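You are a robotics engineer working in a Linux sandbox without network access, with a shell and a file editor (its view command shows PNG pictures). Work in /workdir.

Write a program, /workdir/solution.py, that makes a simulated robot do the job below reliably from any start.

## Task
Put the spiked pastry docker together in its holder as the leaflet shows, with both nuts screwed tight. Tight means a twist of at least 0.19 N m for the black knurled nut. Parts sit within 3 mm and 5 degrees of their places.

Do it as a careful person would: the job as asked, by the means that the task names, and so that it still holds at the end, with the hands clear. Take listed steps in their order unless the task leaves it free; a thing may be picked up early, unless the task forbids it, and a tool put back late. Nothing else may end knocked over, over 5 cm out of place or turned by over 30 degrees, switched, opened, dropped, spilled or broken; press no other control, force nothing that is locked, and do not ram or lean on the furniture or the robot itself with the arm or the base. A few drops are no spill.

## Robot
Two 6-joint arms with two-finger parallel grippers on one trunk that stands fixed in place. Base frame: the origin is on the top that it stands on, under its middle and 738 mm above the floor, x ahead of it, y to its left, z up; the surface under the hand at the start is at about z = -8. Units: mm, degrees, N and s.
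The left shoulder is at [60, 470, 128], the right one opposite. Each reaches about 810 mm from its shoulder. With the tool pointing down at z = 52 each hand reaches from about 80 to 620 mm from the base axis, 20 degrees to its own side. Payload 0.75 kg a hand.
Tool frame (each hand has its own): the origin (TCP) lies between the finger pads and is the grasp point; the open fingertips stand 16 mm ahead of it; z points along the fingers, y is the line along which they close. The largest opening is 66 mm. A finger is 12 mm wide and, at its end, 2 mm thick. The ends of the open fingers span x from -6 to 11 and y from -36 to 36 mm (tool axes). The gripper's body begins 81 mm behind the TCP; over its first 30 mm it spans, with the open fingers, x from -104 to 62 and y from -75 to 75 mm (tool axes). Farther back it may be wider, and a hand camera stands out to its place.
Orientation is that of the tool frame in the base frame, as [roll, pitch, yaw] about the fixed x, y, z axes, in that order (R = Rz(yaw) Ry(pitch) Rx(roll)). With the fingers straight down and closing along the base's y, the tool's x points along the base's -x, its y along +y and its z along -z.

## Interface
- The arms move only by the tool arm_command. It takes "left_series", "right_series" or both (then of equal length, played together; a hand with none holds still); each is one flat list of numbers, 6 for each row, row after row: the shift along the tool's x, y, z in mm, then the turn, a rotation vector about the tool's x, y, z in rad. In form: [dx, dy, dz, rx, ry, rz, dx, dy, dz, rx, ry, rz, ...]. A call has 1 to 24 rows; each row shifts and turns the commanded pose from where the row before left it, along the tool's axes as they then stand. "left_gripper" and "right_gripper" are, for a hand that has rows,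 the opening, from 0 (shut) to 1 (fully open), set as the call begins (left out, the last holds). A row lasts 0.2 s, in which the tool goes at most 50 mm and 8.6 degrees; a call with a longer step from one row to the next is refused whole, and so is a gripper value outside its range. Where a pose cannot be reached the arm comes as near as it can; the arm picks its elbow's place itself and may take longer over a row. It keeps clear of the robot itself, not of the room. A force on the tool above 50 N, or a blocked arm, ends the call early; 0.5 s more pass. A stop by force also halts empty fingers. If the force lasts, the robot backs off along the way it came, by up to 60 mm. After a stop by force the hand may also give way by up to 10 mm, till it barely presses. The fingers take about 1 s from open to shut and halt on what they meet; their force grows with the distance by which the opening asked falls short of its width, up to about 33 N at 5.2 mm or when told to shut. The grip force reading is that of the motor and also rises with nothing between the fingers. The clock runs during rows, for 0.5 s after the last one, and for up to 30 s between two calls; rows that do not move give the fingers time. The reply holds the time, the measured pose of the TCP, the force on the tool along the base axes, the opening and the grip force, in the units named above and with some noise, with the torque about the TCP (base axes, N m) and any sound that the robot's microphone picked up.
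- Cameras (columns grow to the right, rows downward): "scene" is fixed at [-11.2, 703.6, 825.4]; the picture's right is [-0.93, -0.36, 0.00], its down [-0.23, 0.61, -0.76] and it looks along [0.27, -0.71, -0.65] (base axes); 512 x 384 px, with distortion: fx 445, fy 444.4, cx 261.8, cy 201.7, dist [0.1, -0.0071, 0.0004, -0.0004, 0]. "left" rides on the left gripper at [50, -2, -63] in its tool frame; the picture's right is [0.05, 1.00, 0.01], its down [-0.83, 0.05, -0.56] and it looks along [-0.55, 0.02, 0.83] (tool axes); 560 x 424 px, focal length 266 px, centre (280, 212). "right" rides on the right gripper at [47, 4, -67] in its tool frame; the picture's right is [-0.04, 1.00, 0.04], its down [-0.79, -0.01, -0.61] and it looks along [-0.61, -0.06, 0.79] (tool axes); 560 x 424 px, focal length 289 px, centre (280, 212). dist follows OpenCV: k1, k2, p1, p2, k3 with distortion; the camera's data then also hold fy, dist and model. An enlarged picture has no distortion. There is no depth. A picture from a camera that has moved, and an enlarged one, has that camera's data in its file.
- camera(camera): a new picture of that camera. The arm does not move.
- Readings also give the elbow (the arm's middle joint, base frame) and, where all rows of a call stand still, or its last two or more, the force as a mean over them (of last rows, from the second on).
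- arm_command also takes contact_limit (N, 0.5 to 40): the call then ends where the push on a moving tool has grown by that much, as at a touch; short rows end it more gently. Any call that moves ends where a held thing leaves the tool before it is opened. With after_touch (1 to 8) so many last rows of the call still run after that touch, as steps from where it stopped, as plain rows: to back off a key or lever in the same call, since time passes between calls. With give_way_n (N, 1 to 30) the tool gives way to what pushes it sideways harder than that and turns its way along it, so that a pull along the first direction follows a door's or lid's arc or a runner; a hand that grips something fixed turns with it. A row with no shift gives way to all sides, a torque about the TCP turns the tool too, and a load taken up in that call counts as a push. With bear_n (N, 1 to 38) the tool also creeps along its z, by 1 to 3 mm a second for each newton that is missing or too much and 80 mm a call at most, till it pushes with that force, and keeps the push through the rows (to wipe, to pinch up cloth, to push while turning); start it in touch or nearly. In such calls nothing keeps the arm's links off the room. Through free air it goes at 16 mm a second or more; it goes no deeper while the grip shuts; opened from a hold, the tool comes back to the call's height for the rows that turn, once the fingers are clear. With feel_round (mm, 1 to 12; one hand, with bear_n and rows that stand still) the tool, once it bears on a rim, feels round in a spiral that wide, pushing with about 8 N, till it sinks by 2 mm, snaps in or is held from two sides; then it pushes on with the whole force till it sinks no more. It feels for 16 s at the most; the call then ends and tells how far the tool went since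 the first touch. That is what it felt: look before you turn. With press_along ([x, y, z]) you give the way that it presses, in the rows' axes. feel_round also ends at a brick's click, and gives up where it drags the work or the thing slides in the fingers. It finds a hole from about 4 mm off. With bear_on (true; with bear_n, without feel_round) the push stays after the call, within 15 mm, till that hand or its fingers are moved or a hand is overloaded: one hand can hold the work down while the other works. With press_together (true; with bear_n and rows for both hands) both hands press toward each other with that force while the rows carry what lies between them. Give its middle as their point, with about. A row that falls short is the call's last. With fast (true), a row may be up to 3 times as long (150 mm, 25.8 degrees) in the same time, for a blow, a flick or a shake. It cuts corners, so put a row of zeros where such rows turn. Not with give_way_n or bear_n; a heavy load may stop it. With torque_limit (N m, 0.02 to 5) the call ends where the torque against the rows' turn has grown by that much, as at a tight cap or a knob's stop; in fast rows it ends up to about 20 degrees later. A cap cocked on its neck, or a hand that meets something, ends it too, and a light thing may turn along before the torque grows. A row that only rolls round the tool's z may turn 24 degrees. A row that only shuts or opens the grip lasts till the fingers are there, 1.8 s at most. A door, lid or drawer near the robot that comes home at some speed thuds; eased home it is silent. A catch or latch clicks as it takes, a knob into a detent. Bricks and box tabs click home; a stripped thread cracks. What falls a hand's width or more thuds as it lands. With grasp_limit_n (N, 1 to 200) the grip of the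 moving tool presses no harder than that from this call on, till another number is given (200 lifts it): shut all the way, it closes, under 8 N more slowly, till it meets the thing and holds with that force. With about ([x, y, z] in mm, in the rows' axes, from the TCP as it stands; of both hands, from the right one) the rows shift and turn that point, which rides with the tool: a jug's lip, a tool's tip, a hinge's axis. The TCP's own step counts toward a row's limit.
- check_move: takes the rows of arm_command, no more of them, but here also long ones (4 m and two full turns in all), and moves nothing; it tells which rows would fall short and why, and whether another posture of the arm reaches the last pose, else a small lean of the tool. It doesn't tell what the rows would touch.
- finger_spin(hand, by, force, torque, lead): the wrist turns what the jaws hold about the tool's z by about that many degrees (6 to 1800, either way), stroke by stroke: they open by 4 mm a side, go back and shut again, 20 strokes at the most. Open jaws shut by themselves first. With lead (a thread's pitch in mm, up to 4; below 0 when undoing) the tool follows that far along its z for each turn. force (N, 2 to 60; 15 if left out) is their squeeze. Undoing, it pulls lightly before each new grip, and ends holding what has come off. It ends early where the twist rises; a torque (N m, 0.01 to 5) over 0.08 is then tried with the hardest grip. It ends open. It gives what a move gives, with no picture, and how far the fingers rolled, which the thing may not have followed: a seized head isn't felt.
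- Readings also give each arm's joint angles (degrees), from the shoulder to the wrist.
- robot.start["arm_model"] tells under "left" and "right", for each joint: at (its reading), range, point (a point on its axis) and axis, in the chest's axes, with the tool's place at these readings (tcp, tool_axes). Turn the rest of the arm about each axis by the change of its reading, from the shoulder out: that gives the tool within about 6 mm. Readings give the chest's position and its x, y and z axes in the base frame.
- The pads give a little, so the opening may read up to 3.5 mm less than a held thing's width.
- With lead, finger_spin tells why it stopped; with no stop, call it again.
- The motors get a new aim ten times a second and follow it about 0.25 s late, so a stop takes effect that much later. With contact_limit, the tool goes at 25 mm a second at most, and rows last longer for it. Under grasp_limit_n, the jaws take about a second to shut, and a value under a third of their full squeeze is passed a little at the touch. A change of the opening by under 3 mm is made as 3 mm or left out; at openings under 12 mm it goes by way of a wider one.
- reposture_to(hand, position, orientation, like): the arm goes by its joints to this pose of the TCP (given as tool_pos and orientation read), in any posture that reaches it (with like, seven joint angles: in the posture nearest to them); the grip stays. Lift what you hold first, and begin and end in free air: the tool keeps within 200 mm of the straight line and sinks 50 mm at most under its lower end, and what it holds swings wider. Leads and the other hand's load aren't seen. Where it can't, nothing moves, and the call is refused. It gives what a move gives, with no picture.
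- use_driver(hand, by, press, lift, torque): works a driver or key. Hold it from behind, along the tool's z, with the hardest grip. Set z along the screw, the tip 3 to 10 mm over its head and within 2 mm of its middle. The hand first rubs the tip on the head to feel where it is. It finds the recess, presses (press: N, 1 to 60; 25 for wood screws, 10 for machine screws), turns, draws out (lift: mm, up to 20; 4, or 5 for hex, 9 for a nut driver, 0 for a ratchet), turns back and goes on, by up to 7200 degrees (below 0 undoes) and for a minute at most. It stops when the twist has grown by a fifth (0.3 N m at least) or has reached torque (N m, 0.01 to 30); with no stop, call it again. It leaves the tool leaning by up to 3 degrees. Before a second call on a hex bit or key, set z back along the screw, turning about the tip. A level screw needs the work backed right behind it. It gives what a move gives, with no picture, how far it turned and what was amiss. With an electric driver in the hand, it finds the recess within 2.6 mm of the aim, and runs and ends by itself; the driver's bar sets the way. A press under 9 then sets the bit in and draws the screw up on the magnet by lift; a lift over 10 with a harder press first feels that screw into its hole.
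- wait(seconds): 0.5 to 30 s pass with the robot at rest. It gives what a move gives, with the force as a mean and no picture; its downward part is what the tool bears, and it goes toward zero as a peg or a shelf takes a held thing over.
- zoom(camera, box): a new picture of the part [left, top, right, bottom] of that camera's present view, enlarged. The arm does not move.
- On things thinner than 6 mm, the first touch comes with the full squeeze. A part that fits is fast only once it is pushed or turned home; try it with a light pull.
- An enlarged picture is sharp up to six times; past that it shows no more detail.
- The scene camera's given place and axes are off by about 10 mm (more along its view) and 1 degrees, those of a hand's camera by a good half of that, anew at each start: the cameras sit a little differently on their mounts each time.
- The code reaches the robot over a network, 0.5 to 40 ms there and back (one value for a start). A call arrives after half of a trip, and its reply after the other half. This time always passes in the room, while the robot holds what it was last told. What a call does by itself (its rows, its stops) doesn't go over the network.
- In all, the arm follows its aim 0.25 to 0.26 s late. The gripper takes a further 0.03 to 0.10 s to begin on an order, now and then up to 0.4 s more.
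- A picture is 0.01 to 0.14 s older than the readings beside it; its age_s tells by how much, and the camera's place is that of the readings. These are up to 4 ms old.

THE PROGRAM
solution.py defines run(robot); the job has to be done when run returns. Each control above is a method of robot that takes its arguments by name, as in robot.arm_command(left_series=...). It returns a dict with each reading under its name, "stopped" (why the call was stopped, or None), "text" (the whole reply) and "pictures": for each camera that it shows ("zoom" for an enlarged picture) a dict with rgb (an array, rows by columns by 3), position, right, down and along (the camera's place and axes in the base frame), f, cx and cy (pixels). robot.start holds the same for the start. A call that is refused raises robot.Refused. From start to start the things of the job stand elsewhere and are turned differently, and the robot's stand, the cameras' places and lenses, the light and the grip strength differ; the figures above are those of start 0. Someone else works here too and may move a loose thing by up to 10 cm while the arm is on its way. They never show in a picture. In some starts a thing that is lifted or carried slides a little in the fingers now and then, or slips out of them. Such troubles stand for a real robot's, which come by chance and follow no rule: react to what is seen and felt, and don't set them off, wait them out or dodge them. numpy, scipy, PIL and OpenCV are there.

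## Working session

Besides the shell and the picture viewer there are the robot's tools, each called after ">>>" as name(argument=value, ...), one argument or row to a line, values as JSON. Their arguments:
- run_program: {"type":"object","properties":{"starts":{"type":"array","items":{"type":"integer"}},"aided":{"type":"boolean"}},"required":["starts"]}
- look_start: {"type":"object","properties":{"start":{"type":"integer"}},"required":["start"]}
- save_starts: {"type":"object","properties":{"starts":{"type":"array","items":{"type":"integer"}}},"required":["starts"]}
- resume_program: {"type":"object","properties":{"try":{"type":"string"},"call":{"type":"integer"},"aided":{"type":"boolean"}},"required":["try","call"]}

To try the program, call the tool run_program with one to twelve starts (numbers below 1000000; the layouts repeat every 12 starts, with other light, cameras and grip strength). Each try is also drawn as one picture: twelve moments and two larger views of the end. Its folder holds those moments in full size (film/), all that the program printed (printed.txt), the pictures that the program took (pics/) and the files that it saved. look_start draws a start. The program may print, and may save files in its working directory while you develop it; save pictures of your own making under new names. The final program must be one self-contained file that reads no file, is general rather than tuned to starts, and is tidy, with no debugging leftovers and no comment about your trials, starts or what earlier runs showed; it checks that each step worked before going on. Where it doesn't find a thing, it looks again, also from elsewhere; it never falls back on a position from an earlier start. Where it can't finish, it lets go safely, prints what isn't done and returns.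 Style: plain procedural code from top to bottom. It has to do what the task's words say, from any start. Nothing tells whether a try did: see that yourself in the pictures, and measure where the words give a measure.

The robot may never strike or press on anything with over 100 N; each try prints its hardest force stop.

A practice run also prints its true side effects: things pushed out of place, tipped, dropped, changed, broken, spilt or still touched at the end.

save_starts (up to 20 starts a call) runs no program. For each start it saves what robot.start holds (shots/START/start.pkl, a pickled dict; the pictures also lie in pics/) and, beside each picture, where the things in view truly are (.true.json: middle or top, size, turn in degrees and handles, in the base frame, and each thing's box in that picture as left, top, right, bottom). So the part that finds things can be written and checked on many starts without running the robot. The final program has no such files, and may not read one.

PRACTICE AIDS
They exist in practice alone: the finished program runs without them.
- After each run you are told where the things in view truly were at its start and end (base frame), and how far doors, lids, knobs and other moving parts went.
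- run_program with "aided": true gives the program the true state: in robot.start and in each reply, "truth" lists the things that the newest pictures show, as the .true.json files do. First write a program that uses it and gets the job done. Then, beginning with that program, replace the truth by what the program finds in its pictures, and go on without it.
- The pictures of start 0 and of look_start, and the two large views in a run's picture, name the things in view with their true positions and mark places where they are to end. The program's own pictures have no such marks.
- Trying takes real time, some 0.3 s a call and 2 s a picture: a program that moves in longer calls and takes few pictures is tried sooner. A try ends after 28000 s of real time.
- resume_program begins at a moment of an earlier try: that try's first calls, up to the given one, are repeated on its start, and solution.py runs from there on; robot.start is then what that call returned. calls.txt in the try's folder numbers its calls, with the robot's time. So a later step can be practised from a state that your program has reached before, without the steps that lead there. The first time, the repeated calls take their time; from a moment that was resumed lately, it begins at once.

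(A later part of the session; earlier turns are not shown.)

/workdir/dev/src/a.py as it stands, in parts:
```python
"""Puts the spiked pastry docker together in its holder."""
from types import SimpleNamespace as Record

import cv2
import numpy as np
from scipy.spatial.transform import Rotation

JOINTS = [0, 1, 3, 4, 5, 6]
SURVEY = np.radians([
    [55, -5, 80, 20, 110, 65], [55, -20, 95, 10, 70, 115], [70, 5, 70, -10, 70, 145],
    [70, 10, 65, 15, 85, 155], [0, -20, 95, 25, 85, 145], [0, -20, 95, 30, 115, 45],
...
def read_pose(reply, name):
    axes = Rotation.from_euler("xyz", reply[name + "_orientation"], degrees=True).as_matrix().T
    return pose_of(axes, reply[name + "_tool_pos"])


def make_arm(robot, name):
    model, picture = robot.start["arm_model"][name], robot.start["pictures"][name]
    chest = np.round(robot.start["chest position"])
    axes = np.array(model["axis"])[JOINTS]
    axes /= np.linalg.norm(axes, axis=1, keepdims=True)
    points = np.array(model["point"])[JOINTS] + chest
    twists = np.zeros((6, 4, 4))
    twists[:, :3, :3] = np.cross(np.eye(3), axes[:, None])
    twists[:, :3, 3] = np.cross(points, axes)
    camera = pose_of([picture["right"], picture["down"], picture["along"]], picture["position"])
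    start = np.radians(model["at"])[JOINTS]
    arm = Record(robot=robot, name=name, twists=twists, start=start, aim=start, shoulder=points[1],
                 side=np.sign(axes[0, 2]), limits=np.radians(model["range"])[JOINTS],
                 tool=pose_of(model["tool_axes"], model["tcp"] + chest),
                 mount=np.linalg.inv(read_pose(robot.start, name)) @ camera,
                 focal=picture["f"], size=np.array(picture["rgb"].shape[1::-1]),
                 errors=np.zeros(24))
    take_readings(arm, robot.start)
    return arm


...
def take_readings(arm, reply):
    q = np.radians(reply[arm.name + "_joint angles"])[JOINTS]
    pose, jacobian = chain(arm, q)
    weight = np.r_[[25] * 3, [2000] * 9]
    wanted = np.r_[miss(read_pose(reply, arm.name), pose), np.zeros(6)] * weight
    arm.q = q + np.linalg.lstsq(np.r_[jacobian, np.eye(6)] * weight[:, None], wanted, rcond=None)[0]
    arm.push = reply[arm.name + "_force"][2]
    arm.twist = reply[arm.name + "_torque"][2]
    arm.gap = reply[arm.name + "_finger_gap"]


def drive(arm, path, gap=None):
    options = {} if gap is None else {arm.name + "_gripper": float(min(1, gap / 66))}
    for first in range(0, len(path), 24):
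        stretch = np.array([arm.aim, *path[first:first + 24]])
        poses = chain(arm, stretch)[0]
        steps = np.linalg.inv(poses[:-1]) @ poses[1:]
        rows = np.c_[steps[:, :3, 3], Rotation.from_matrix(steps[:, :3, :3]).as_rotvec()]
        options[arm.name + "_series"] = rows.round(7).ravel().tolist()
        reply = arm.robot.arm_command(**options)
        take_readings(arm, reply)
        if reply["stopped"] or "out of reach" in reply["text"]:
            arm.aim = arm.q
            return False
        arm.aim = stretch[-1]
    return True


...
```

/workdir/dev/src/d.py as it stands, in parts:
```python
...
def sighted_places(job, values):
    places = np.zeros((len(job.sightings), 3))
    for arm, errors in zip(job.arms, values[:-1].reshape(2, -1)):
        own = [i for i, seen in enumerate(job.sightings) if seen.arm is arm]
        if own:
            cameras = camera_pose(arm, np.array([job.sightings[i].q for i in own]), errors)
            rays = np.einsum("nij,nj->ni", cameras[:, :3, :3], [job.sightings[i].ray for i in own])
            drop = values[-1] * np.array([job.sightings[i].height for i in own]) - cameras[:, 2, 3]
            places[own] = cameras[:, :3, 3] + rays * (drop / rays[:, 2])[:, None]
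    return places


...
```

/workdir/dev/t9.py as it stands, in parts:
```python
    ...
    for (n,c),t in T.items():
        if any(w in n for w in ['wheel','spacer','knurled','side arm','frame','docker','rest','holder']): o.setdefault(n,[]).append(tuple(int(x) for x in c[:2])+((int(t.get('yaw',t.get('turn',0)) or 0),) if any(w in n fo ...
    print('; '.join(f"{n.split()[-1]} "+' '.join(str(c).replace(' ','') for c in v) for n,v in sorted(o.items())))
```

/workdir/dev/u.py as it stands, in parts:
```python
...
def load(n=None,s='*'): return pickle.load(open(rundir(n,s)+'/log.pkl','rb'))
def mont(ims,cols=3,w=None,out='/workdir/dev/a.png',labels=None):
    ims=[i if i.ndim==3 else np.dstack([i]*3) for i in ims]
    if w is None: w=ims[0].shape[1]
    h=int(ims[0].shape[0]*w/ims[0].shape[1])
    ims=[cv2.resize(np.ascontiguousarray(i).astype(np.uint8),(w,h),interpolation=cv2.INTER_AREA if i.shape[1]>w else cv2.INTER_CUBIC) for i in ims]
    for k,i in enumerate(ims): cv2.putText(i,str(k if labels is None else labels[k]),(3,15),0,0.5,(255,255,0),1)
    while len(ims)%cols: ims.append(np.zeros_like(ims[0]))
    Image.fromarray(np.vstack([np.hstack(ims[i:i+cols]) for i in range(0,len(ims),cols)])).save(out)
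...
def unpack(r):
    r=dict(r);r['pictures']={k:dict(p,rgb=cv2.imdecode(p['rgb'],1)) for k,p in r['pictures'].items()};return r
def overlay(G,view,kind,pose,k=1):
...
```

View /workdir/dev/a.png

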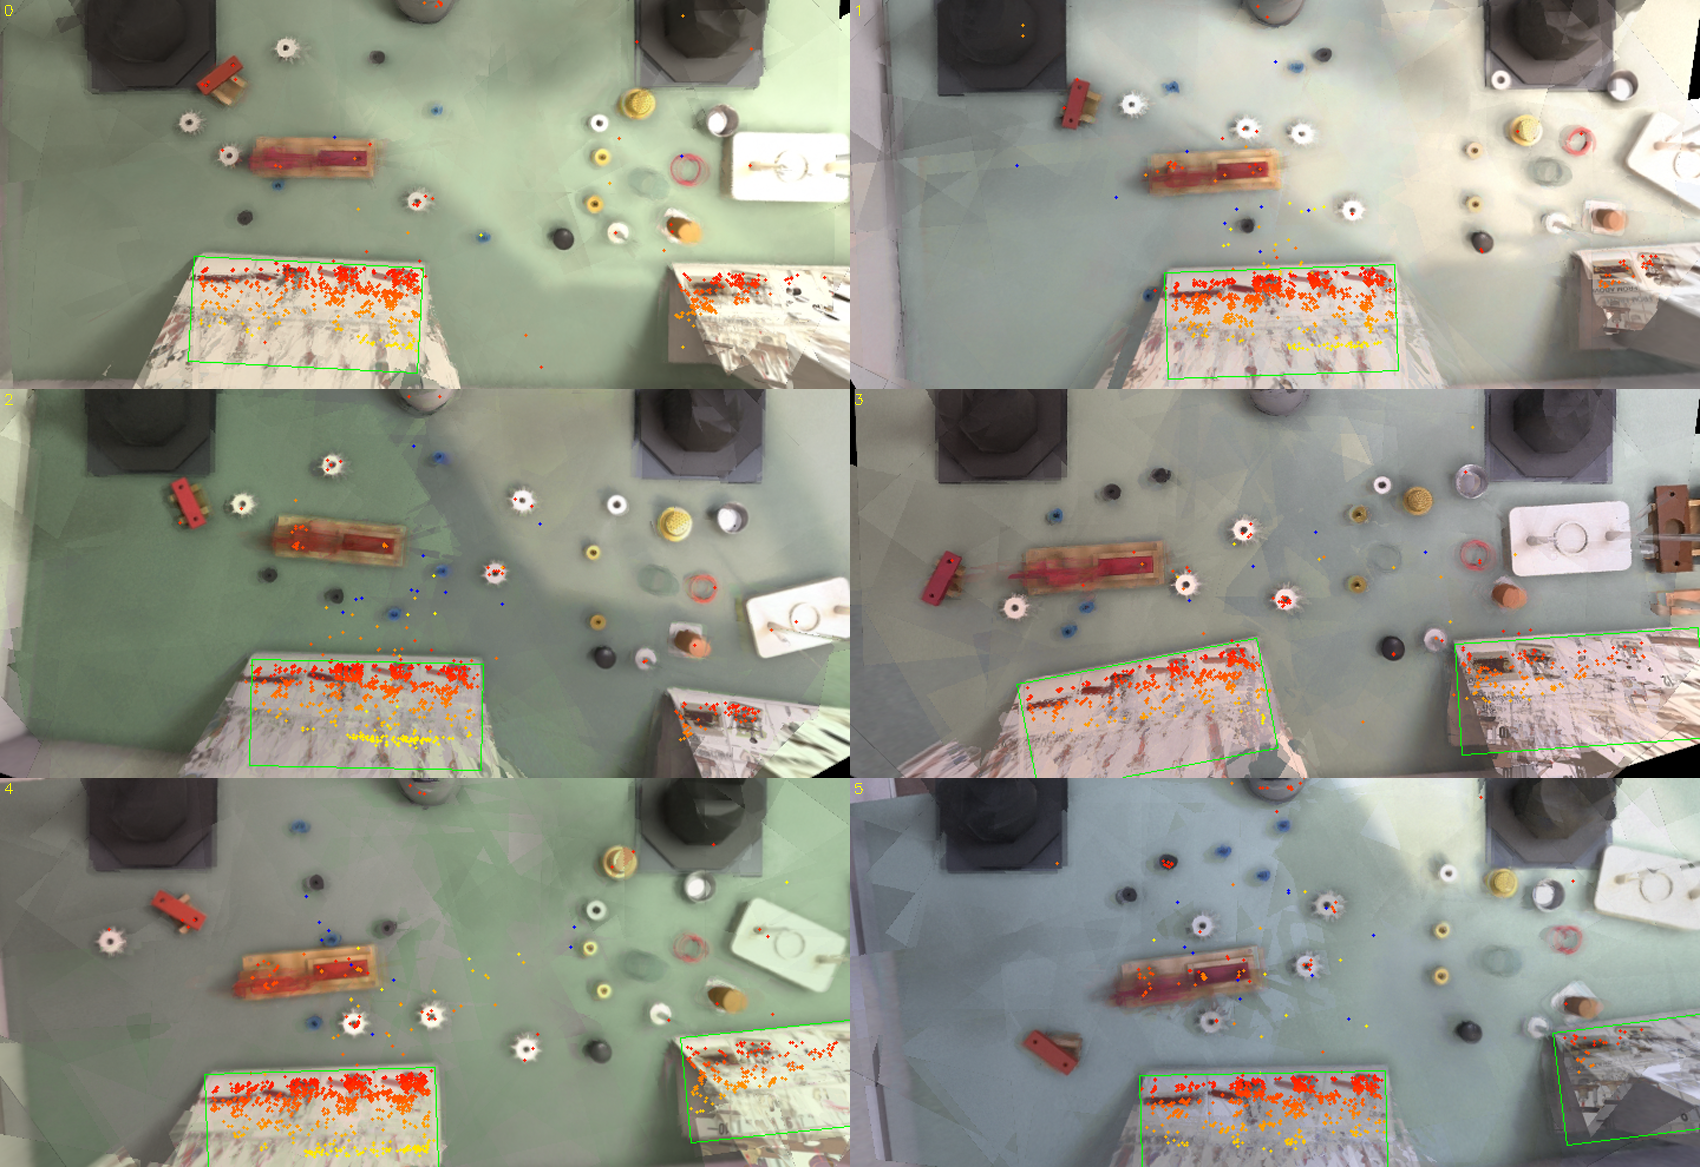

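```bash
cd /workdir/dev; cat > main.py <<'E'
"""Puts the spiked pastry docker together in its holder.

Both hand cameras survey the table. Their sightings give the places of the parts and also the errors of
the arms and cameras. Then four wheels with a spacer between each two go on the axle, the side arm goes
over both studs, and a nut is screwed tight on each stud.

Lengths are in mm, with z = 0 on the table top. A pose is a 4 x 4 matrix. That of a part lies in the
middle of its top face and includes the kit's scale; that of the frame lies on the table under the axle,
with x toward the post.
"""
from itertools import combinations, product
from types import SimpleNamespace as Record

import cv2
import numpy as np
from scipy.spatial.transform import Rotation

# The kit at scale 1. The grip is the opening that the fingers read when they hold the part.
PARTS = {"wheel": Record(radius=16.9, height=16, hole=5.9, grip=48.5, lies=16),
         "spacer": Record(radius=10.8, height=10, hole=5.9, grip=20, lies=10),
         "nut": Record(radius=12.6, height=14, hole=3.8, grip=24.5, lies=14),
         "side arm": Record(radius=43, height=8, hole=3.7, grip=25, lies=23)}
STACK = ["wheel", "spacer", "wheel", "spacer", "wheel", "spacer", "wheel"]
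STUDS = {"axle": 0, "post": 60}
BAR_TOP, SHOULDER, STUD_TIP = 18, 114, 135
TIGHT = 0.33  # N m beyond the wrist's own friction

# The hand in tool axes. For the fingers, y counts from the pad.
PAD = np.array([3, 0, 15.5])
FINGER_CORNERS = np.array([(x, y, 16.5) for x in (-2.5, 9) for y in (-0.5, 3.5)]
                          + [(x, y, z) for x, z in ((-38, -65), (21, -40)) for y in (6, 29)])
FINGER_BOXES = np.array([[(-6, 0, 5), (11, 7, 16)], [(-13, 0, -10), (15, 14, 5)],
                         [(-21, 3, -30), (20, 23, -10)], [(-28, 6, -73), (28, 27, -30)]])
BODY_BOXES = np.array([[(-21, 0, -101), (21, 75, -73)], [(-26, 0, -103), (31, 75, -96)],
                       [(19, 0, -98), (62, 17, -73)], [(-42, 0, -230), (20, 28, -87)],
                       [(-117, 0, -140), (-40, 26, -96)]])
LOAD_BOX = np.array([[(-40, 0, 0), (46, 26, 19)]])

# Postures of the six moving joints; the same angles mirror the pose for the other arm.
JOINTS = [0, 1, 3, 4, 5, 6]
PARK = np.radians([-10, -25, 100, 0, 100, 0])
SURVEY = np.radians([[55, -5, 80, 20, 110, 65], [55, -20, 95, 10, 70, 115], [70, 5, 70, -10, 70, 145],
                     [70, 10, 65, 15, 85, 155], [0, -20, 95, 25, 85, 145], [0, -20, 95, 30, 115, 45],
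                     [50, 30, 45, 15, 110, -5], [60, -5, 95, -25, 65, -90], [65, 15, 60, -35, 110, -110],
                     [70, -5, 85, -25, 115, -125], [5, -5, 80, -25, 115, -100]])

# Likely size of an arm's errors: joint offsets, joint sag, base shift and turn, camera shift and turn.
DOUBT = np.r_[1, 1, 1, 3, 3, 3, 0.01, 0.5, 0.5, 0.3, 0.3, 0.01, 6, 6, 8, 0.7, 0.7, 0.7, 5, 5, 10, 0.6, 0.6, 0.6]

MAP_CORNER, MAP_SIZE = np.array([0, -780]), (700, 1560)  # top views, one pixel a mm
ACROSS = np.linspace(-8, 8, 161)  # how far to each side of an outline its edge is sought


# ---------------------------------------------------------------- poses

def rigid(shift=(0, 0, 0), degrees=(0, 0, 0)):
    pose = np.eye(4)
    pose[:3, :3] = cv2.Rodrigues(np.radians(degrees))[0]
    pose[:3, 3] = shift
    return pose


def pose_of(axes, place):
    return rigid(place, Rotation.from_matrix(np.transpose(axes)).as_rotvec(degrees=True))


def level_pose(place, yaw=0, scale=1):
    return rigid(place, (0, 0, yaw)) @ np.diag([scale, scale, scale, 1])


def hand_pose(place, yaw, lean, point):
    """The downward tool pose that brings a point, given in tool axes, to a place."""
    return level_pose(place, yaw) @ rigid(degrees=(0, 180 + lean, 0)) @ rigid(-np.asarray(point))


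def raised(pose, by):
    return rigid((0, 0, by)) @ pose


def nudged(pose, step):
    """The pose shifted (mm), turned about its origin (degrees) and scaled (percent)."""
    moved = pose.copy()
    moved[:3, :3] = rigid(degrees=step[3:6])[:3, :3] @ pose[:3, :3] * (1 + step[6] / 100)
    moved[:3, 3] += step[:3]
    return moved


def apply(pose, points):
    return points @ pose[:3, :3].T + pose[:3, 3]


def yaw_of(pose):
    return np.degrees(np.arctan2(pose[1, 0], pose[0, 0]))


def scale_of(pose):
    return np.linalg.norm(pose[:3, 0])


def tilt_of(pose):
    return np.degrees(np.arctan2(np.linalg.norm(pose[:2, 2]), abs(pose[2, 2])))


def apart(pose, other):
    return np.linalg.norm(pose[:2, 3] - other[:2, 3])


def miss(goal, now):
    turn = Rotation.from_matrix(goal[:3, :3] @ now[:3, :3].T).as_rotvec()
    return np.r_[goal[:3, 3] - now[:3, 3], turn]


# ---------------------------------------------------------------- the arms

def read_pose(reply, name):
    turn = Rotation.from_euler("xyz", reply[name + "_orientation"], degrees=True)
    return rigid(reply[name + "_tool_pos"], turn.as_rotvec(degrees=True))


def make_arm(robot, name):
    model, picture = robot.start["arm_model"][name], robot.start["pictures"][name]
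    chest = np.round(robot.start["chest position"])
    tool = pose_of(model["tool_axes"], model["tcp"] + chest)
    axes, points = np.array(model["axis"])[JOINTS], np.array(model["point"])[JOINTS] + chest
    axes /= np.linalg.norm(axes, axis=1, keepdims=True)
    side = np.sign(axes[0, 2])
    axes[5], points[5] = side * tool[:3, 2], tool[:3, 3]
    twists = np.zeros((6, 4, 4))
    twists[:, :3, :3] = np.cross(np.eye(3), axes[:, None])
    twists[:, :3, 3] = np.cross(points, axes)
    camera = pose_of([picture["right"], picture["down"], picture["along"]], picture["position"])
    start = np.radians(model["at"])[JOINTS]
    arm = Record(robot=robot, name=name, side=side, twists=twists, start=start, aim=start, tool=tool,
                 shoulder=points[1], limits=np.radians(model["range"])[JOINTS], errors=np.zeros(len(DOUBT)),
                 mount=np.linalg.inv(read_pose(robot.start, name)) @ camera, focal=picture["f"],
                 size=np.array(picture["rgb"].shape[1::-1]), load=None)
    take_readings(arm, robot.start)
    return arm


def chain(arm, q):
    """The tool's pose and Jacobian as the robot reckons them, for one posture or many."""
    pose, twists = np.broadcast_to(np.eye(4), np.shape(q)[:-1] + (4, 4)), []
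    for twist, angle in zip(arm.twists, (q - arm.start).T[..., None, None]):
        twists.append(pose @ twist @ np.linalg.inv(pose))
        pose = pose @ (np.eye(4) + np.sin(angle) * twist + (1 - np.cos(angle)) * (twist @ twist))
    pose, twists = pose @ arm.tool, np.array(twists)
    columns = np.concatenate([(twists @ pose)[..., :3, 3], twists[..., [2, 0, 1], [1, 2, 0]]], -1)
    return pose, np.moveaxis(columns, 0, -1)


def tool_pose(arm, q=None, errors=None):
    """Where the tool truly is at these joint readings."""
    q, errors = arm.q if q is None else q, arm.errors if errors is None else errors
    lever = chain(arm, q)[1][..., 2, :] / 300
    pose = chain(arm, q + np.radians(errors[:6] + errors[6:12] * lever))[0]
    return rigid(arm.shoulder + errors[12:15], errors[15:18]) @ rigid(-arm.shoulder) @ pose


def camera_pose(arm, q, errors):
    return tool_pose(arm, q, errors) @ arm.mount @ rigid(errors[18:21], errors[21:24])


def posture(arm, goal, q=None):
    """The joint readings that put the tool at the goal, or None."""
    reach = apply(goal, np.array([0, 0, -200])) - arm.shoulder
    if np.linalg.norm(reach) > 615:
        return None
    if q is None:
        waist = np.arctan2(reach[1], reach[0])
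        wrist = (waist - np.radians(yaw_of(goal))) % (2 * np.pi) - np.pi
        q = np.array([arm.side * waist, 0.2, 1.5, 0, 1.4, arm.side * wrist])
    weight = np.array([0.005] * 3 + [1] * 3)
    for _ in range(25):
        off = miss(goal, tool_pose(arm, q)) * weight
        if np.linalg.norm(off) < 1e-4:
            within = np.all((arm.limits[:, 0] + 0.07 < q) & (q < arm.limits[:, 1] - 0.07))
            return q if within and q[2] > 0.4 and q[4] > 0.4 else None
        slopes = chain(arm, q)[1] * weight[:, None]
        step = np.linalg.solve(slopes.T @ slopes + 1e-4 * np.eye(6), slopes.T @ off)
        q = q + step / max(1, 2 * np.abs(step).max())
    return None


def take_readings(arm, reply):
    """Keeps the readings, with the coarsely given joint angles refined by the tool's pose."""
    q = np.radians(reply[arm.name + "_joint angles"])[JOINTS]
    pose, jacobian = chain(arm, q)
    weight = np.r_[[25] * 3, [2000] * 9]
    wanted = np.r_[miss(read_pose(reply, arm.name), pose), np.zeros(6)] * weight
    arm.q = q + np.linalg.lstsq(np.r_[jacobian, np.eye(6)] * weight[:, None], wanted, rcond=None)[0]
    arm.push = reply[arm.name + "_force"][2]
    arm.twist = reply[arm.name + "_torque"][2]
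    arm.gap = reply[arm.name + "_finger_gap"]


def drive(arm, path, gap=None):
    """Commands one posture a row. False where the robot ended the move early."""
    options = {} if gap is None else {arm.name + "_gripper": float(min(1, gap / 66))}
    for first in range(0, len(path), 24):
        stretch = np.array([arm.aim, *path[first:first + 24]])
        poses = chain(arm, stretch)[0]
        steps = np.linalg.inv(poses[:-1]) @ poses[1:]
        rows = np.c_[steps[:, :3, 3], Rotation.from_matrix(steps[:, :3, :3]).as_rotvec()]
        options[arm.name + "_series"] = rows.round(7).ravel().tolist()
        reply = arm.robot.arm_command(**options)
        take_readings(arm, reply)
        if reply["stopped"] or "out of reach" in reply["text"] or np.abs(stretch[-1] - arm.q).max() > 0.15:
            arm.aim = arm.q
            return False
        arm.aim = stretch[-1]
    return True


def between(arm, begin, end, stride=40):
    """Postures from one to another, close enough to each other for one row each."""
    poses = chain(arm, np.linspace(begin, end, 11))[0]
    steps = np.array([miss(b, a) for a, b in zip(poses, poses[1:])]).reshape(10, 2, 3)
    turn = 0.4 if np.array_equal(begin[:5], end[:5]) else 0.14
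    rows = int((np.linalg.norm(steps, axis=2) * 10 / [stride, turn]).max()) + 1
    return list(np.linspace(begin, end, rows + 1)[1:])


def grip(arm, gap):
    drive(arm, [arm.aim], gap)
    drive(arm, [arm.aim])


def roll(arm, degrees):
    """Turns the wrist; a positive angle tightens."""
    return drive(arm, between(arm, arm.aim, arm.aim + np.radians([0, 0, 0, 0, 0, arm.side * degrees])))


def plumb(arm, q, by, stride=20):
    """Postures straight up or down from q. Past the arm's reach, the shoulder alone lifts."""
    rows = int(abs(by) / stride) + 1
    path = [q]
    for _ in range(rows):
        following = posture(arm, raised(tool_pose(arm, path[-1]), by / rows), path[-1])
        if following is None:
            following = path[-1] + np.eye(6)[1] * by / rows / chain(arm, path[-1])[1][2, 1]
        path += between(arm, path[-1], following)
    return path[1:]


def lift(arm, by, stride=15):
    return drive(arm, plumb(arm, arm.aim, by, stride))


def correct(arm, goal):
    """One step of feedback. Small sideways errors are left to the wrist, whose joints stick least."""
    off, jacobian = miss(goal, tool_pose(arm)), chain(arm, arm.q)[1]
    if np.linalg.norm(off[:2]) > 2.5 or np.linalg.norm(off[3:5]) > 0.02:
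        step = 0.8 * np.linalg.solve(jacobian, off)
    else:
        step = np.linalg.solve(jacobian, off * [0, 0, abs(off[2]) > 0.4, 0, 0, 0])
        step[3:] += 0.7 * np.linalg.solve(jacobian[[0, 1, 5], 3:], off[[0, 1, 5]])
    return drive(arm, between(arm, arm.aim, arm.aim + step, 5))


def settle(arm, goal, within):
    """Corrects the aim till the tool is at the goal. False where it stays well off."""
    for _ in range(15):
        off = miss(goal, tool_pose(arm))
        if np.linalg.norm(off[:2]) < within and abs(off[2]) < 1 and np.linalg.norm(off[3:]) < 0.02:
            return True
        if not correct(arm, goal) or arm.push > 25:
            return False
    return np.linalg.norm(miss(goal, tool_pose(arm))[:3]) < 2.5


def lower(arm, goal, stride):
    """Goes down to the goal in short steps. False where the tool meets something."""
    free = []
    for _ in range(60):
        above = tool_pose(arm)[2, 3] - goal[2, 3]
        if above < 0.6:
            return True
        if not correct(arm, raised(goal, max(0, above - stride))):
            return False
        if above - (tool_pose(arm)[2, 3] - goal[2, 3]) > 0.6 * min(stride, above) and arm.push < 20:
            free.append(arm.push)
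        elif arm.push > (np.median(free) + 5 if free else 20):
            return False
    return False


# ---------------------------------------------------------------- pictures

def project(view, points):
    local = (points - view.pose[:3, 3]) @ view.pose[:3, :3]
    return local[..., :2] / np.maximum(local[..., 2:], 1) * view.focal + view.centre


def sample(image, pixels):
    return cv2.remap(image, pixels.clip(-9, 9999).astype(np.float32), None, cv2.INTER_LINEAR)


def place_view(view):
    """Works out where the camera was, and which pixels the fingers leave free."""
    view.pose = camera_pose(view.arm, view.q, view.arm.errors)
    view.free = np.pad(np.ones(np.subtract(view.rgb.shape[:2], 8), np.uint8), 4)
    for side in (-1, 1):
        corners = (FINGER_CORNERS + [0, view.gap / 2, 0]) * [1, side, 1]
        pixels = project(view, apply(tool_pose(view.arm, view.q), corners))
        cv2.fillConvexPoly(view.free, cv2.convexHull(pixels.astype(np.int32)), 0)
    return view


def make_view(arm, picture):
    return place_view(Record(arm=arm, q=arm.q, gap=arm.gap, rgb=picture["rgb"], focal=picture["f"],
                             centre=np.array([picture["cx"], picture["cy"]]) - 0.5))


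def look(arm):
    return make_view(arm, arm.robot.camera(camera=arm.name)["pictures"][arm.name])


def look_closely(arm, point, radius):
    local = apply(np.linalg.inv(camera_pose(arm, arm.q, arm.errors)), point)
    half = radius * arm.focal * np.linalg.norm(local) / local[2] ** 2
    half = arm.size * np.clip(half / arm.size[1], 1 / 12, 1 / 2)
    middle = np.clip(local[:2] / local[2] * arm.focal + arm.size / 2, half, arm.size - half)
    box = np.r_[middle - half, middle + half].round().astype(int).tolist()
    return make_view(arm, arm.robot.zoom(camera=arm.name, box=box)["pictures"]["zoom"])


def top_view(view, height):
    """The picture as it would lie on a level plane, and where it shows that plane steeply enough."""
    eye = view.pose[:3, 3] - np.r_[MAP_CORNER, height]
    lens = np.array([[view.focal, 0, view.centre[0]], [0, view.focal, view.centre[1]], [0, 0, 1]])
    warp = lens @ view.pose[:3, :3].T @ np.c_[np.eye(3)[:, :2], -eye]
    rgb, free = (cv2.warpPerspective(image, warp, MAP_SIZE, flags=cv2.INTER_LINEAR | cv2.WARP_INVERSE_MAP)
                 for image in (view.rgb, view.free))
    return rgb, free & cv2.circle(np.zeros_like(free), (int(eye[0]), int(eye[1])), int(1.25 * eye[2]), 1, -1)


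def tints(rgb):
    """Lightness, blueness and redness, each on a log scale; wood doesn't count as red."""
    red, green, blue = np.moveaxis(np.log(rgb.astype(np.float32) + 10), -1, 0)
    return (red + green + blue) / 3, blue - red, red - green - 0.7 * np.maximum(0, green - blue)


def tints_at(view, pose, curve):
    return tints(sample(view.rgb, project(view, apply(pose, curve[:, :3]))[None])[0])


# ---------------------------------------------------------------- outlines
# A curve is an array of rows: a point and the direction along the curve.

def circle(radius, height, x=0, count=48):
    angles = np.linspace(0, 2 * np.pi, count, endpoint=False)
    out = np.c_[np.cos(angles), np.sin(angles), np.zeros(count)]
    return np.c_[radius * out + [x, 0, height], np.cross([0, 0, 1], out)]


def segment(begin, end, count):
    along = np.subtract(end, begin)
    return np.c_[np.linspace(begin, end, count + 2)[1:-1], np.tile(along / np.linalg.norm(along), (count, 1))]


def bar(height, x=0):
    corners = [(x - 43, -13, height), (x + 43, -13, height), (x + 43, 13, height), (x - 43, 13, height)]
    return np.vstack([segment(corners[i - 1], corners[i], 28 if i % 2 else 12) for i in range(4)])


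def flanks(radius, low, high, x, eye):
    """The two lines along which the eye sees past an upright rod."""
    toward = np.arctan2(eye[1], eye[0] - x)
    spread = np.arccos(min(1, radius / np.hypot(eye[1], eye[0] - x)))
    feet = [(x + radius * np.cos(a), radius * np.sin(a)) for a in (toward - spread, toward + spread)]
    return np.vstack([segment((*foot, low), (*foot, high), 16) for foot in feet])


def facing(curve, eye):
    return (np.cross(curve[:, 3:], [0, 0, 1]) * (eye - curve[:, :3])).sum(1) > 0


def stud(tip, x, eye):
    rim = circle(3, tip - 1, x, 24)
    return np.r_[circle(2, tip, x, 24), rim[~facing(rim, eye)], flanks(3, tip - 12, tip - 1, x, eye)]


def outline(kind, eye):
    """The edges that a thing shows to an eye, all in the thing's own axes."""
    if kind == "stud":
        return stud(0, 0, eye)
    if kind == "frame":
        return np.r_[bar(BAR_TOP, 30), circle(9, SHOULDER, 60), flanks(9, 70, SHOULDER, 60, eye),
                     flanks(5, BAR_TOP, SHOULDER, 0, eye), stud(STUD_TIP, 0, eye), stud(STUD_TIP, 60, eye)]
    size = PARTS[kind]
    if kind == "side arm":
        top, holes = bar(0), np.r_[circle(size.hole, 0, -30, 32), circle(size.hole, 0, 30, 32)]
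    else:
        top, holes = circle(size.radius, 0), circle(size.hole, 0)
    foot = (top - [0, 0, size.height, 0, 0, 0])[facing(top, eye) & (kind != "wheel")]
    return np.r_[top, holes, foot]


def edges(view, image, kind, pose):
    """For each point of the outline: how it moves with the pose, the edges across it, whether it shows."""
    curve = outline(kind, apply(np.linalg.inv(pose), view.pose[:3, 3]))
    pixels = project(view, apply(pose, curve[:, :3]))
    normals = (project(view, apply(pose, curve[:, :3] + curve[:, 3:] / 100)) - pixels)[:, ::-1] * [1, -1]
    normals /= np.linalg.norm(normals, axis=1, keepdims=True) + 1e-9
    per_mm = view.focal / apply(np.linalg.inv(view.pose) @ pose, curve[:, :3])[:, 2].mean()
    moves = np.array([project(view, apply(nudged(pose, step), curve[:, :3])) for step in np.eye(7) / 10])
    slopes = ((moves - pixels) * normals).sum(2).T * 10 / per_mm
    line, step = pixels[:, None] + normals[:, None] * ACROSS[:, None] * per_mm, 1.2 * normals[:, None]
    contrast = np.linalg.norm(sample(image, line + step) - sample(image, line - step), axis=2)
    crest = contrast >= cv2.dilate(contrast, np.ones((1, 7)))
    strength = crest * sample(view.free, line) * np.maximum(0, contrast - 0.25) / (contrast + 0.75)
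    shown = sample(view.free, pixels[:, None])[:, 0] > 0
    return slopes[shown], strength[shown], shown


def fit(views, kind, pose, spread):
    """Moves the pose, by about the spread (see nudged), till its outline lies on the pictures' edges.

    Returns it with the share of the outline that found an edge.
    """
    spread, dice, moved = np.array(spread, float), np.random.default_rng(0), np.zeros(7)
    images = [cv2.GaussianBlur(np.sqrt(view.rgb.astype(np.float32)), (0, 0), 1) for view in views]
    for share, slack in ((1, 0.7), (0.5, 0.5), (0.2, 0.3), (0, 0.35), (0, 0.25), (0, 0.25)):
        found = [edges(view, image, kind, pose) for view, image in zip(views, images)]
        slopes, strength, shown = map(np.concatenate, zip(*found))
        if shown.mean() < 0.35:
            return pose, 0
        slopes = slopes * spread
        if share:
            bell = np.exp(-0.5 * (ACROSS[None, 60:101] / slack) ** 2)
            near = np.minimum(0.8, cv2.filter2D(strength, -1, bell))
            tries = dice.uniform(-share, share, (3000, 7)) * (spread > 0)
            columns = (tries @ slopes.T * 10 + 80.5).clip(0, 160).astype(np.uint8)
            score = near[np.arange(len(near)), columns].mean(1) - 0.01 * ((moved + tries) ** 2).sum(1)
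            step = tries[score.argmax()]
        else:
            pull = strength * np.exp(-0.5 * (ACROSS / slack) ** 2)
            weighted = slopes.T * pull.max(1)
            step = np.linalg.solve(weighted @ slopes + 0.1 * np.eye(7),
                                   weighted @ ACROSS[pull.argmax(1)] - 0.1 * moved)
        pose, moved = nudged(pose, step * spread), moved + step
    return pose, (strength[:, np.abs(ACROSS) < 0.45].max(1) > 0.15).mean()


# ---------------------------------------------------------------- finding things

def ring(radius):
    return cv2.circle(np.zeros((2 * radius + 1,) * 2, np.uint8), (radius, radius), radius, 1)


def ring_mean(image, radius):
    return cv2.filter2D(image, -1, ring(radius) / ring(radius).sum())


def candidates(view):
    """Kinds and rough poses of whatever looks like a loose part in a wide picture."""
    rgb, shown = top_view(view, 12)
    usable = cv2.erode(shown, np.ones((31, 31)))
    if not usable.any():
        return []
    light, blue, red = tints(rgb)
    hub = cv2.erode(light, ring(11))
    dark = cv2.dilate(light + (np.abs(red) + np.abs(blue)) / 2, ring(8))
    scores = {"wheel": np.minimum(hub - ring_mean(light, 2), 2 * (hub - ring_mean(light, 23)) + 0.15),
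              "spacer": cv2.erode(blue, ring(8)) - np.maximum(ring_mean(blue, 19), np.median(blue[usable > 0])),
              "nut": (cv2.erode(light, ring(22)) + ring_mean(light, 22)) / 2 - dark}
    found = []
    for (kind, score), top in zip(scores.items(), (13, 15, 19)):
        score = score * usable
        for _ in range(5):
            best, spot = cv2.minMaxLoc(score)[1::2]
            if best > 0.18:
                found.append((kind, level_pose(np.r_[MAP_CORNER + spot, top])))
                cv2.circle(score, spot, 20, 0, -1)
    reds = (red > np.median(red[usable > 0]) + 0.45) & shown
    for contour in cv2.findContours(reds, cv2.RETR_EXTERNAL, cv2.CHAIN_APPROX_NONE)[0]:
        middle, sides, yaw = cv2.minAreaRect(contour)
        if 70 < max(sides) < 115 and 20 < min(sides) < 45:
            found.append(("side arm", level_pose(np.r_[MAP_CORNER + middle, 16], yaw + 90 * (sides[0] < sides[1]),
                                                 max(sides) / 88)))
    return found


def slid(view, pose, ratio):
    """The pose that looks the same from that many times as far."""
    eye = view.pose[:3, 3]
    return level_pose(eye, 0, ratio) @ rigid(-eye) @ pose


def at_height(view, pose, height):
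    return slid(view, pose, (view.pose[2, 3] - height) / (view.pose[2, 3] - pose[2, 3]))


def recognise(view, kind, guess, spread=(5, 5, 0, 0, 0, 0, 12)):
    """The pose of such a part near the guess, or None. A wheel's x runs along one of its upper spikes."""
    size = PARTS[kind]
    pose, support = fit([view], kind, guess, spread + np.eye(7)[5] * 6 * (kind == "side arm"))
    face = tints_at(view, pose, circle(min(11, (size.radius + size.hole) / 2), 0))[0]
    if support < (0.38 if kind == "wheel" else 0.5) or np.subtract(*np.percentile(face, [75, 25])) > 0.15:
        return None
    if kind == "wheel":
        upper, under = (np.mean([tints_at(view, pose, circle(radius, height, count=240))[0]
                                 for radius in (19, 21, 23)], 0).reshape(8, 30).mean(0) for height in (-3, -11))
        spikes = upper + np.roll(under, 15) / 2
        return pose @ rigid(degrees=(0, 0, 1.5 * spikes.argmax())) if spikes.max() - spikes.mean() > 0.17 else None
    return pose


def sightings(arm, view, kinds):
    """Each part of these kinds in a wide picture, as its kind, an enlarged view and its pose there."""
    for kind, guess in candidates(view):
        if kind in kinds:
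            close = look_closely(arm, guess[:3, 3], PARTS[kind].radius + 22)
            pose = recognise(close, kind, guess)
            if pose is not None:
                yield kind, close, pose


def keep_sighting(job, view, kind, pose, height):
    job.sightings.append(Record(arm=view.arm, q=view.q, kind=kind, height=height,
                                local=np.linalg.inv(view.pose) @ pose))


def sighted_places(job, values):
    """Where each line of sight comes down to its thing's height, given the errors and the kit's scale."""
    places = np.zeros((len(job.sightings), 3))
    for arm, errors in zip(job.arms, values[:-1].reshape(2, -1)):
        own = [seen for seen in job.sightings if seen.arm is arm]
        if own:
            cameras = camera_pose(arm, np.array([seen.q for seen in own]), errors)
            rays = np.einsum("nij,nj->ni", cameras[:, :3, :3], [seen.local[:3, 3] for seen in own])
            drop = values[-1] * np.array([seen.height for seen in own]) - cameras[:, 2, 3]
            places[[seen.arm is arm for seen in job.sightings]] = cameras[:, :3, 3] + rays * (drop / rays[:, 2])[:, None]
    return places


def calibrate(job, widths):
    """Finds the arms' errors that make the sightings of each thing coincide, and returns their places.

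    Sightings count as the same thing when they are about a width apart; the widths narrow in turn.
    """
    doubt, usual = np.r_[DOUBT, DOUBT, 0.02], np.r_[0 * DOUBT, 0 * DOUBT, job.scale]
    values = np.r_[job.arms[0].errors, job.arms[1].errors, job.scale]
    kinds = np.array([seen.kind for seen in job.sightings])
    noise = np.array([0.1 + np.linalg.norm(seen.local[:3, 3]) / 2000 for seen in job.sightings])
    for width in widths:
        places = sighted_places(job, values)[:, :2]
        distances = np.linalg.norm(places[:, None] - places, axis=2)
        same = np.exp(-0.5 * (distances / width) ** 2) * (kinds[:, None] == kinds) / noise ** 2
        scatter = (np.eye(len(kinds)) - same / same.sum(1, keepdims=True)) / (noise[:, None] + width / 12)
        slopes = np.array([100 * (scatter @ (sighted_places(job, values + step)[:, :2] - places)).ravel()
                           for step in np.diag(doubt) / 100])
        values = values - doubt * np.linalg.solve(slopes @ slopes.T + np.eye(len(doubt)),
                                                  slopes @ (scatter @ places).ravel() + (values - usual) / doubt)
    job.arms[0].errors, job.arms[1].errors = values[:-1].reshape(2, -1)
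    job.scale = values[-1]
    return sighted_places(job, values)


def mean_top_view(views, height, tint):
    total, count = 0, 0
    for view in views:
        rgb, shown = top_view(view, height)
        value = tints(rgb)[tint]
        if shown.any():
            total, count = total + shown * np.minimum(0.7, value - np.median(value[shown > 0])), count + shown
    return total / (count + np.float32(1))


def find_frame(job, views):
    """The frame's rough pose: red all up the post, with the handle on one side and the bar on the other."""
    post, handle, foot = (cv2.blur(mean_top_view(views, height * job.scale, 2), (15, 15)) for height in (100, 60, 17))
    best = (0, None)
    for _ in range(5):
        redness, spot = cv2.minMaxLoc(post)[1::2]
        cv2.circle(post, spot, 40, 0, -1)
        for yaw in range(0, 360, 2):
            pose = level_pose(np.r_[MAP_CORNER + spot, 0], yaw, job.scale) @ rigid((-60, 0, 0))
            along = [sample(image, apply(pose, segment((x, 0, 0), (x + 60, 0, 0), 12)[:, :3])[None, :, :2] - MAP_CORNER).mean()
                     for image, x in ((handle, 110), (foot, -8))]
            best = max(best, (min(redness, *along) + sum(along), pose), key=lambda entry: entry[0])
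    return best[1] if best[0] > 1 else None


def printed_points(views):
    """Points above the table at which two pictures show the same detail."""
    sift, found, points = cv2.SIFT_create(600, contrastThreshold=0.02), [], [np.zeros((0, 3))]
    for view in views:
        keys, looks = sift.detectAndCompute(cv2.cvtColor(view.rgb, cv2.COLOR_RGB2GRAY), view.free)
        if len(keys) > 1:
            rays = np.c_[cv2.KeyPoint_convert(keys) - view.centre, [view.focal] * len(keys)] @ view.pose[:3, :3].T
            found.append((view.pose[:3, 3], rays / np.linalg.norm(rays, axis=1, keepdims=True), looks))
    for (eye, rays, looks), (other_eye, other_rays, other_looks) in combinations(found, 2):
        for best, second in cv2.BFMatcher().knnMatch(looks, other_looks, 2):
            ray, other = rays[best.queryIdx], other_rays[best.trainIdx]
            if best.distance < 0.8 * second.distance and ray @ other < 0.99:
                far, other_far = np.linalg.lstsq(np.c_[ray, -other], other_eye - eye, rcond=None)[0]
                point = eye + far * ray
                if np.linalg.norm(point - other_eye - other_far * other) < 1.5 and 80 < far < 700 and point[2] > 25:
                    points.append(point)
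    return np.vstack(points)


def find_leaflets(views):
    """Points that cover the standing leaflets: leaning planes full of print."""
    points, dice, covers = printed_points(views), np.random.default_rng(0), [np.zeros((0, 3))]
    while len(points) > 40:
        face = np.zeros(len(points), bool)
        for first, second, third in points[dice.integers(len(points), size=(600, 3))]:
            normal = np.cross(second - first, third - first)
            if 0.2 * np.linalg.norm(normal) < abs(normal[2]) < 0.7 * np.linalg.norm(normal):
                near = np.abs((points - first) @ normal) < 3 * np.linalg.norm(normal)
                near &= np.linalg.norm(points - np.median(points[near], 0), axis=1) < 380
                face = max(face, near, key=np.sum)
        if face.sum() < 40:
            break
        middle = points[face].mean(0)
        normal = np.linalg.svd(points[face] - middle, full_matrices=False)[2][2]
        along = np.cross([0, 0, 1], normal) / np.linalg.norm(normal[:2])
        upward = np.cross(normal, along) / np.linalg.norm(normal[:2])
        spans = (points[face] - middle) @ along
        covers.append([middle + span * along + (height - middle[2]) * upward
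                       for span in np.linspace(spans.min() - 15, spans.max() + 15, 36) for height in range(0, 271, 10)])
        points = points[~face]
    return np.vstack(covers)


# ---------------------------------------------------------------- keeping clear

def block(low, high):
    return np.array(list(product(*(np.linspace(a, b, int((b - a) / 10) + 1 + (b > a)) for a, b in zip(low, high)))))


def rod(radius, low, high, x=0, y=0):
    rings = [circle(radius, z, x, 8 + radius // 2)[:, :3] for z in np.linspace(low, high, int((high - low) / 10) + 2)]
    return np.vstack(rings) + [0, y, 0]


def robot_points(job):
    """Points that cover the arms' feet and the camera pole between them."""
    points = [rod(48, 0, 70, 15), rod(32, 70, 330, 10)]
    for x, y, _ in (arm.shoulder for arm in job.arms):
        points += [rod(80, 10, 100, x, y), rod(60, 100, 170, x, y)]
    return np.vstack(points)


def obstacles(job, but=None):
    points = [job.fixed]
    if job.frame is not None:
        holder = [block((-28, -34, 10), (190, 34, 10)), block((-21, -21, 18), (81, 21, 18)),
                  block((135, -23, 20), (160, 23, 70)), block((70, -11, 60), (187, 11, 74)),
                  rod(9, 18, SHOULDER, 60), rod(5, 18, SHOULDER), rod(3, SHOULDER, STUD_TIP), rod(3, SHOULDER, STUD_TIP, 60)]
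        points.append(apply(job.frame, np.vstack(holder)))
    for part in job.loose + job.mounted:
        if part is not but:
            size = PARTS[part.kind]
            cover = block((-43, -13, 0), (43, 13, 0)) if part.kind == "side arm" else rod(int(size.grip / 2 + 1), -8, 0)
            points.append(apply(part.pose, cover))
    return np.vstack(points)


def clearance(pose, gap, points, loaded=False):
    """The room between the hand and the nearest of the points, 60 mm at most."""
    local = apply(np.linalg.inv(pose), points[np.linalg.norm(points[:, :2] - pose[:2, 3], axis=1) < 230])
    local[:, 1] = np.abs(local[:, 1])
    boxes = np.r_[FINGER_BOXES + [0, gap / 2, 0], BODY_BOXES, LOAD_BOX[:loaded]]
    outside = np.maximum(0, np.maximum(boxes[:, 0] - local[:, None], local[:, None] - boxes[:, 1]))
    return np.sqrt((outside ** 2).sum(2).min(initial=3600))


def travel(job, arm, goal, gap=None):
    """Moves to a posture over the lowest way that is clear, with the other arm out of the way."""
    for other in job.arms:
        if other is not arm and goal is not PARK and np.abs(other.aim - PARK).max() > 0.1:
            travel(job, other, PARK)
    points, loaded = obstacles(job), arm.load is not None
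    ends = tool_pose(arm, np.array([arm.aim, goal]))
    needed = min(25, *(clearance(pose, 66, points, loaded) - 3 for pose in ends))
    for height in (0, 120, 200, 250, 320):
        up, down = ([q] + (plumb(arm, q, height - pose[2, 3]) if height > pose[2, 3] else [])
                    for q, pose in zip((arm.aim, goal), ends))
        poses = tool_pose(arm, np.array(between(arm, up[-1], down[-1], 15)))
        if poses[:, 2, 3].min() > 55 and all(clearance(pose, 66, points, loaded) > max(needed, 12) for pose in poses):
            break
    return drive(arm, up[1:] + between(arm, up[-1], down[-1], 30 if loaded else 40) + down[::-1], gap)


def best_posture(arm, poses, gap, points, room=20):
    """Of tool poses, the one that is upright, roomy and easy to reach: its cost, itself and its posture."""
    rated = []
    for pose in poses:
        if np.linalg.norm(apply(pose, np.array([0, 0, -200])) - arm.shoulder) < 615:
            free = clearance(pose, gap, points)
            if free > min(4, room / 5):
                rated.append((tilt_of(pose) + 2 * max(0, room - free), pose))
    best = (np.inf, None, None)
    for cost, pose in sorted(rated, key=lambda entry: entry[0]):
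        q = posture(arm, pose) if cost < best[0] else None
        if q is not None and (q[2] > 0.75 or pose[2, 3] > 100):
            cost += 30 * max(0, 0.9 - q[2]) + abs(q[5] - arm.q[5]) + 20 * max(0, abs(q[5]) - 2.7)
            best = min(best, (cost, pose, q), key=lambda entry: entry[0])
    return best


# ---------------------------------------------------------------- the survey

def survey(job):
    """Calibrates both arms and finds the parts, the frame and what stands around them."""
    views = []
    for shift in (0, 0.12):
        for arm, q in product(job.arms[::-1], SURVEY + shift * np.array([-1, 0, 0, 0, -1, 0.5])):
            travel(job, arm, q, 66)
            views.append(look(arm))
            for kind, view, pose in sightings(arm, views[-1], PARTS):
                keep_sighting(job, view, kind, pose, PARTS[kind].lies)
        if len(job.sightings) < 20:
            continue
        places = calibrate(job, [60, 50, 40, 30, 25, 20, 15, 10, 6, 3, 2, 1.5])
        job.loose, scales = [], []
        for seen, place in zip(job.sightings, places):
            camera = Record(pose=camera_pose(seen.arm, seen.q, seen.arm.errors))
            pose = at_height(camera, camera.pose @ seen.local, place[2])
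            if (np.linalg.norm(places - place, axis=1) < 3).sum() > 1:
                scales.append(scale_of(pose))
                add_loose(job, seen.kind, level_pose(place, yaw_of(pose), scale_of(pose)))
        job.scale = np.median(scales)
        job.frame = find_frame(job, [place_view(view) for view in views])
        if job.frame is not None:
            job.fixed = np.vstack([job.fixed, find_leaflets(views)])
            light = cv2.GaussianBlur(mean_top_view(views, 8, 0), (0, 0), 2)
            marked = np.abs(light - cv2.GaussianBlur(light, (0, 0), 12)) > 0.08
            job.clutter = 4 * np.argwhere(marked[::4, ::4])[:, ::-1] + MAP_CORNER
            return
    raise RuntimeError("the docker's frame and parts weren't found")


def add_loose(job, kind, pose):
    job.loose = [part for part in job.loose if apart(part.pose, pose) > 14] + [Record(kind=kind, pose=pose, misses=0)]


def on_frame(job, x, height):
    return job.frame @ rigid((x, 0, height))


def face_frame(job, arm, bearings, x=30):
    """Points the open hand's camera at the studs from the handiest of these bearings to the frame."""
    poses = [hand_pose(on_frame(job, x, STUD_TIP)[:3, 3], yaw_of(job.frame) + bearing, lean, (-25, 0, 50))
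             for bearing in bearings for lean in (0, 15, -15)]
    q = best_posture(arm, poses, 66, obstacles(job))[2]
    return q is not None and travel(job, arm, q, 66)


def measure_frame(job):
    """Fits the frame in close pictures from all round, which also sharpen the calibration there."""
    views = []
    for arm in job.arms[::-1]:
        toward = job.frame[:2, 3] - arm.shoulder[:2]
        ahead = np.degrees(np.arctan2(toward[1], toward[0])) - yaw_of(job.frame)
        for bearing in (-140, -70, 0, 70, 140):
            if face_frame(job, arm, [ahead + bearing]):
                views.append(look_closely(arm, on_frame(job, 30, 110)[:3, 3], 60))
    if len(views) < 2:
        raise RuntimeError("the frame is out of reach")
    frame = fit(views, "frame", job.frame, (6, 6, 0, 0, 0, 5, 2.5))[0]
    frame, support = fit(views, "frame", frame, (2, 2, 1, 0, 0, 2, 1))
    if support < 0.45:
        raise RuntimeError("the frame doesn't look as it should")
    job.scale = scale_of(frame)
    for view, (name, x) in product(views, STUDS.items()):
        pose, support = fit([view], "stud", frame @ rigid((x, 0, STUD_TIP)), (1.5, 1.5, 0, 0, 0, 0, 0))
        if support > 0.6:
            keep_sighting(job, view, name, pose, STUD_TIP)
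    calibrate(job, [2, 1.5])
    start = level_pose(frame[:3, 3], yaw_of(frame), job.scale)
    job.frame = fit([place_view(view) for view in views], "frame", start, (2, 2, 1, 0, 0, 1, 0))[0]
E
cat > v7.py <<'E'
from u import *
exec(open('main.py').read())
import time
ims=[]
for s in (24,4,30,32,33,34):
    D=pickle.load(open(f'/tmp/cal{s}.pkl','rb'));V,P=pickle.load(open(f'/tmp/views{s}.pkl','rb'));job=Record(scale=D['sc'])
    t=time.time();F=find_frame(job,V);t1=time.time();C=find_leaflets(V)
    print(s,apply(F,np.array([86,0,0])),yaw_of(F),[(t['centre'],t['yaw']) for t in D['T'].values() if 'docker frame' in t['name'] or 'side' in t['name']],len(C),round(t1-t,1),round(time.time()-t1,1))
    print('   ',[tuple(np.r_[p[:2,3],yaw_of(p)].astype(int).tolist()) for v in V for k,p in candidates(v) if k=='side arm'])
    im=np.clip(np.dstack([mean_top_view(V,h*job.scale,2) for h in (100,60,17)])*330+40,0,255).astype(np.uint8)
    light = cv2.GaussianBlur(mean_top_view(V, 8, 0), (0, 0), 2);im[np.abs(light - cv2.GaussianBlur(light, (0, 0), 12)) > 0.08]//=3
    job.fixed=C;job.frame=F;job.loose=job.mounted=[]
    for p in obstacles(job): cv2.circle(im,tuple(int(x) for x in p[:2]-MAP_CORNER),1,(0,255,255),-1)
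    ims.append(im.transpose(1,0,2))
mont(ims,2,850)
E
python v7.py
```

```text
24 [ 287.   -194.42    0.  ] -90.00000000000001 [([147.0, -348.0, 12.0], 127.0), ([288.0, -195.0, 60.0], -92.0)] 4032 1.4 1.4
    [(147, -353, 126), (146, -358, 126), (489, -226, 75), (142, -348, 127), (145, -348, 128), (145, -353, 127), (489, -211, 69), (143, -344, 125), (286, -213, 111), (288, -142, 89), (288, -154, 90)]
4 [ 311.76 -113.15    0.  ] -86.0 [([192.0, -339.0, 12.0], 164.0), ([310.0, -112.0, 63.0], -87.0)] 3024 1.3 1.4
    [(196, -347, 164), (192, -339, 165), (510, -14, 67), (195, -338, 165), (512, -14, 65), (508, -20, 65), (194, -341, 165), (192, -335, 164), (311, -68, 97), (308, -59, 93)]
30 [ 276.21 -152.54    0.  ] -94.00000000000001 [([221.0, -399.0, 14.0], 25.0), ([282.0, -149.0, 66.0], -95.0)] 4032 1.3 1.6
    [(212, -409, 24), (208, -402, 23), (525, -111, 49), (212, -403, 24), (281, -96, 72), (511, -150, 80), (211, -406, 24), (209, -399, 23), (282, -95, 83), (283, -98, 83)]
32 [ 321.88 -312.42    0.  ] -84.00000000000003 [([338.0, -565.0, 16.0], -26.0), ([321.0, -314.0, 73.0], -86.0)] 4032 1.6 1.6
    [(525, -265, 90), (342, -568, 152), (319, -251, 93), (529, -286, 111), (341, -573, 153), (343, -572, 153), (339, -566, 152)]
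33 [ 350.82 -203.18    0.  ] -82.0 [([241.0, -418.0, 15.0], 60.0), ([347.0, -203.0, 71.0], -84.0)] 5040 1.4 2.0
    [(385, -307, 96), (552, -206, 67), (240, -418, 59), (552, -127, 48), (243, -422, 59), (241, -415, 59), (346, -152, 95)]
34 [ 357.81 -152.29    0.  ] -80.00000000000003 [([483.0, -385.0, 16.0], -127.0), ([359.0, -154.0, 73.0], -83.0)] 3024 1.8 2.0
    [(489, -384, 54), (494, -377, 55), (546, -51, 72), (487, -381, 55), (490, -380, 52), (487, -384, 54), (348, -90, 99), (351, -93, 97)]
```

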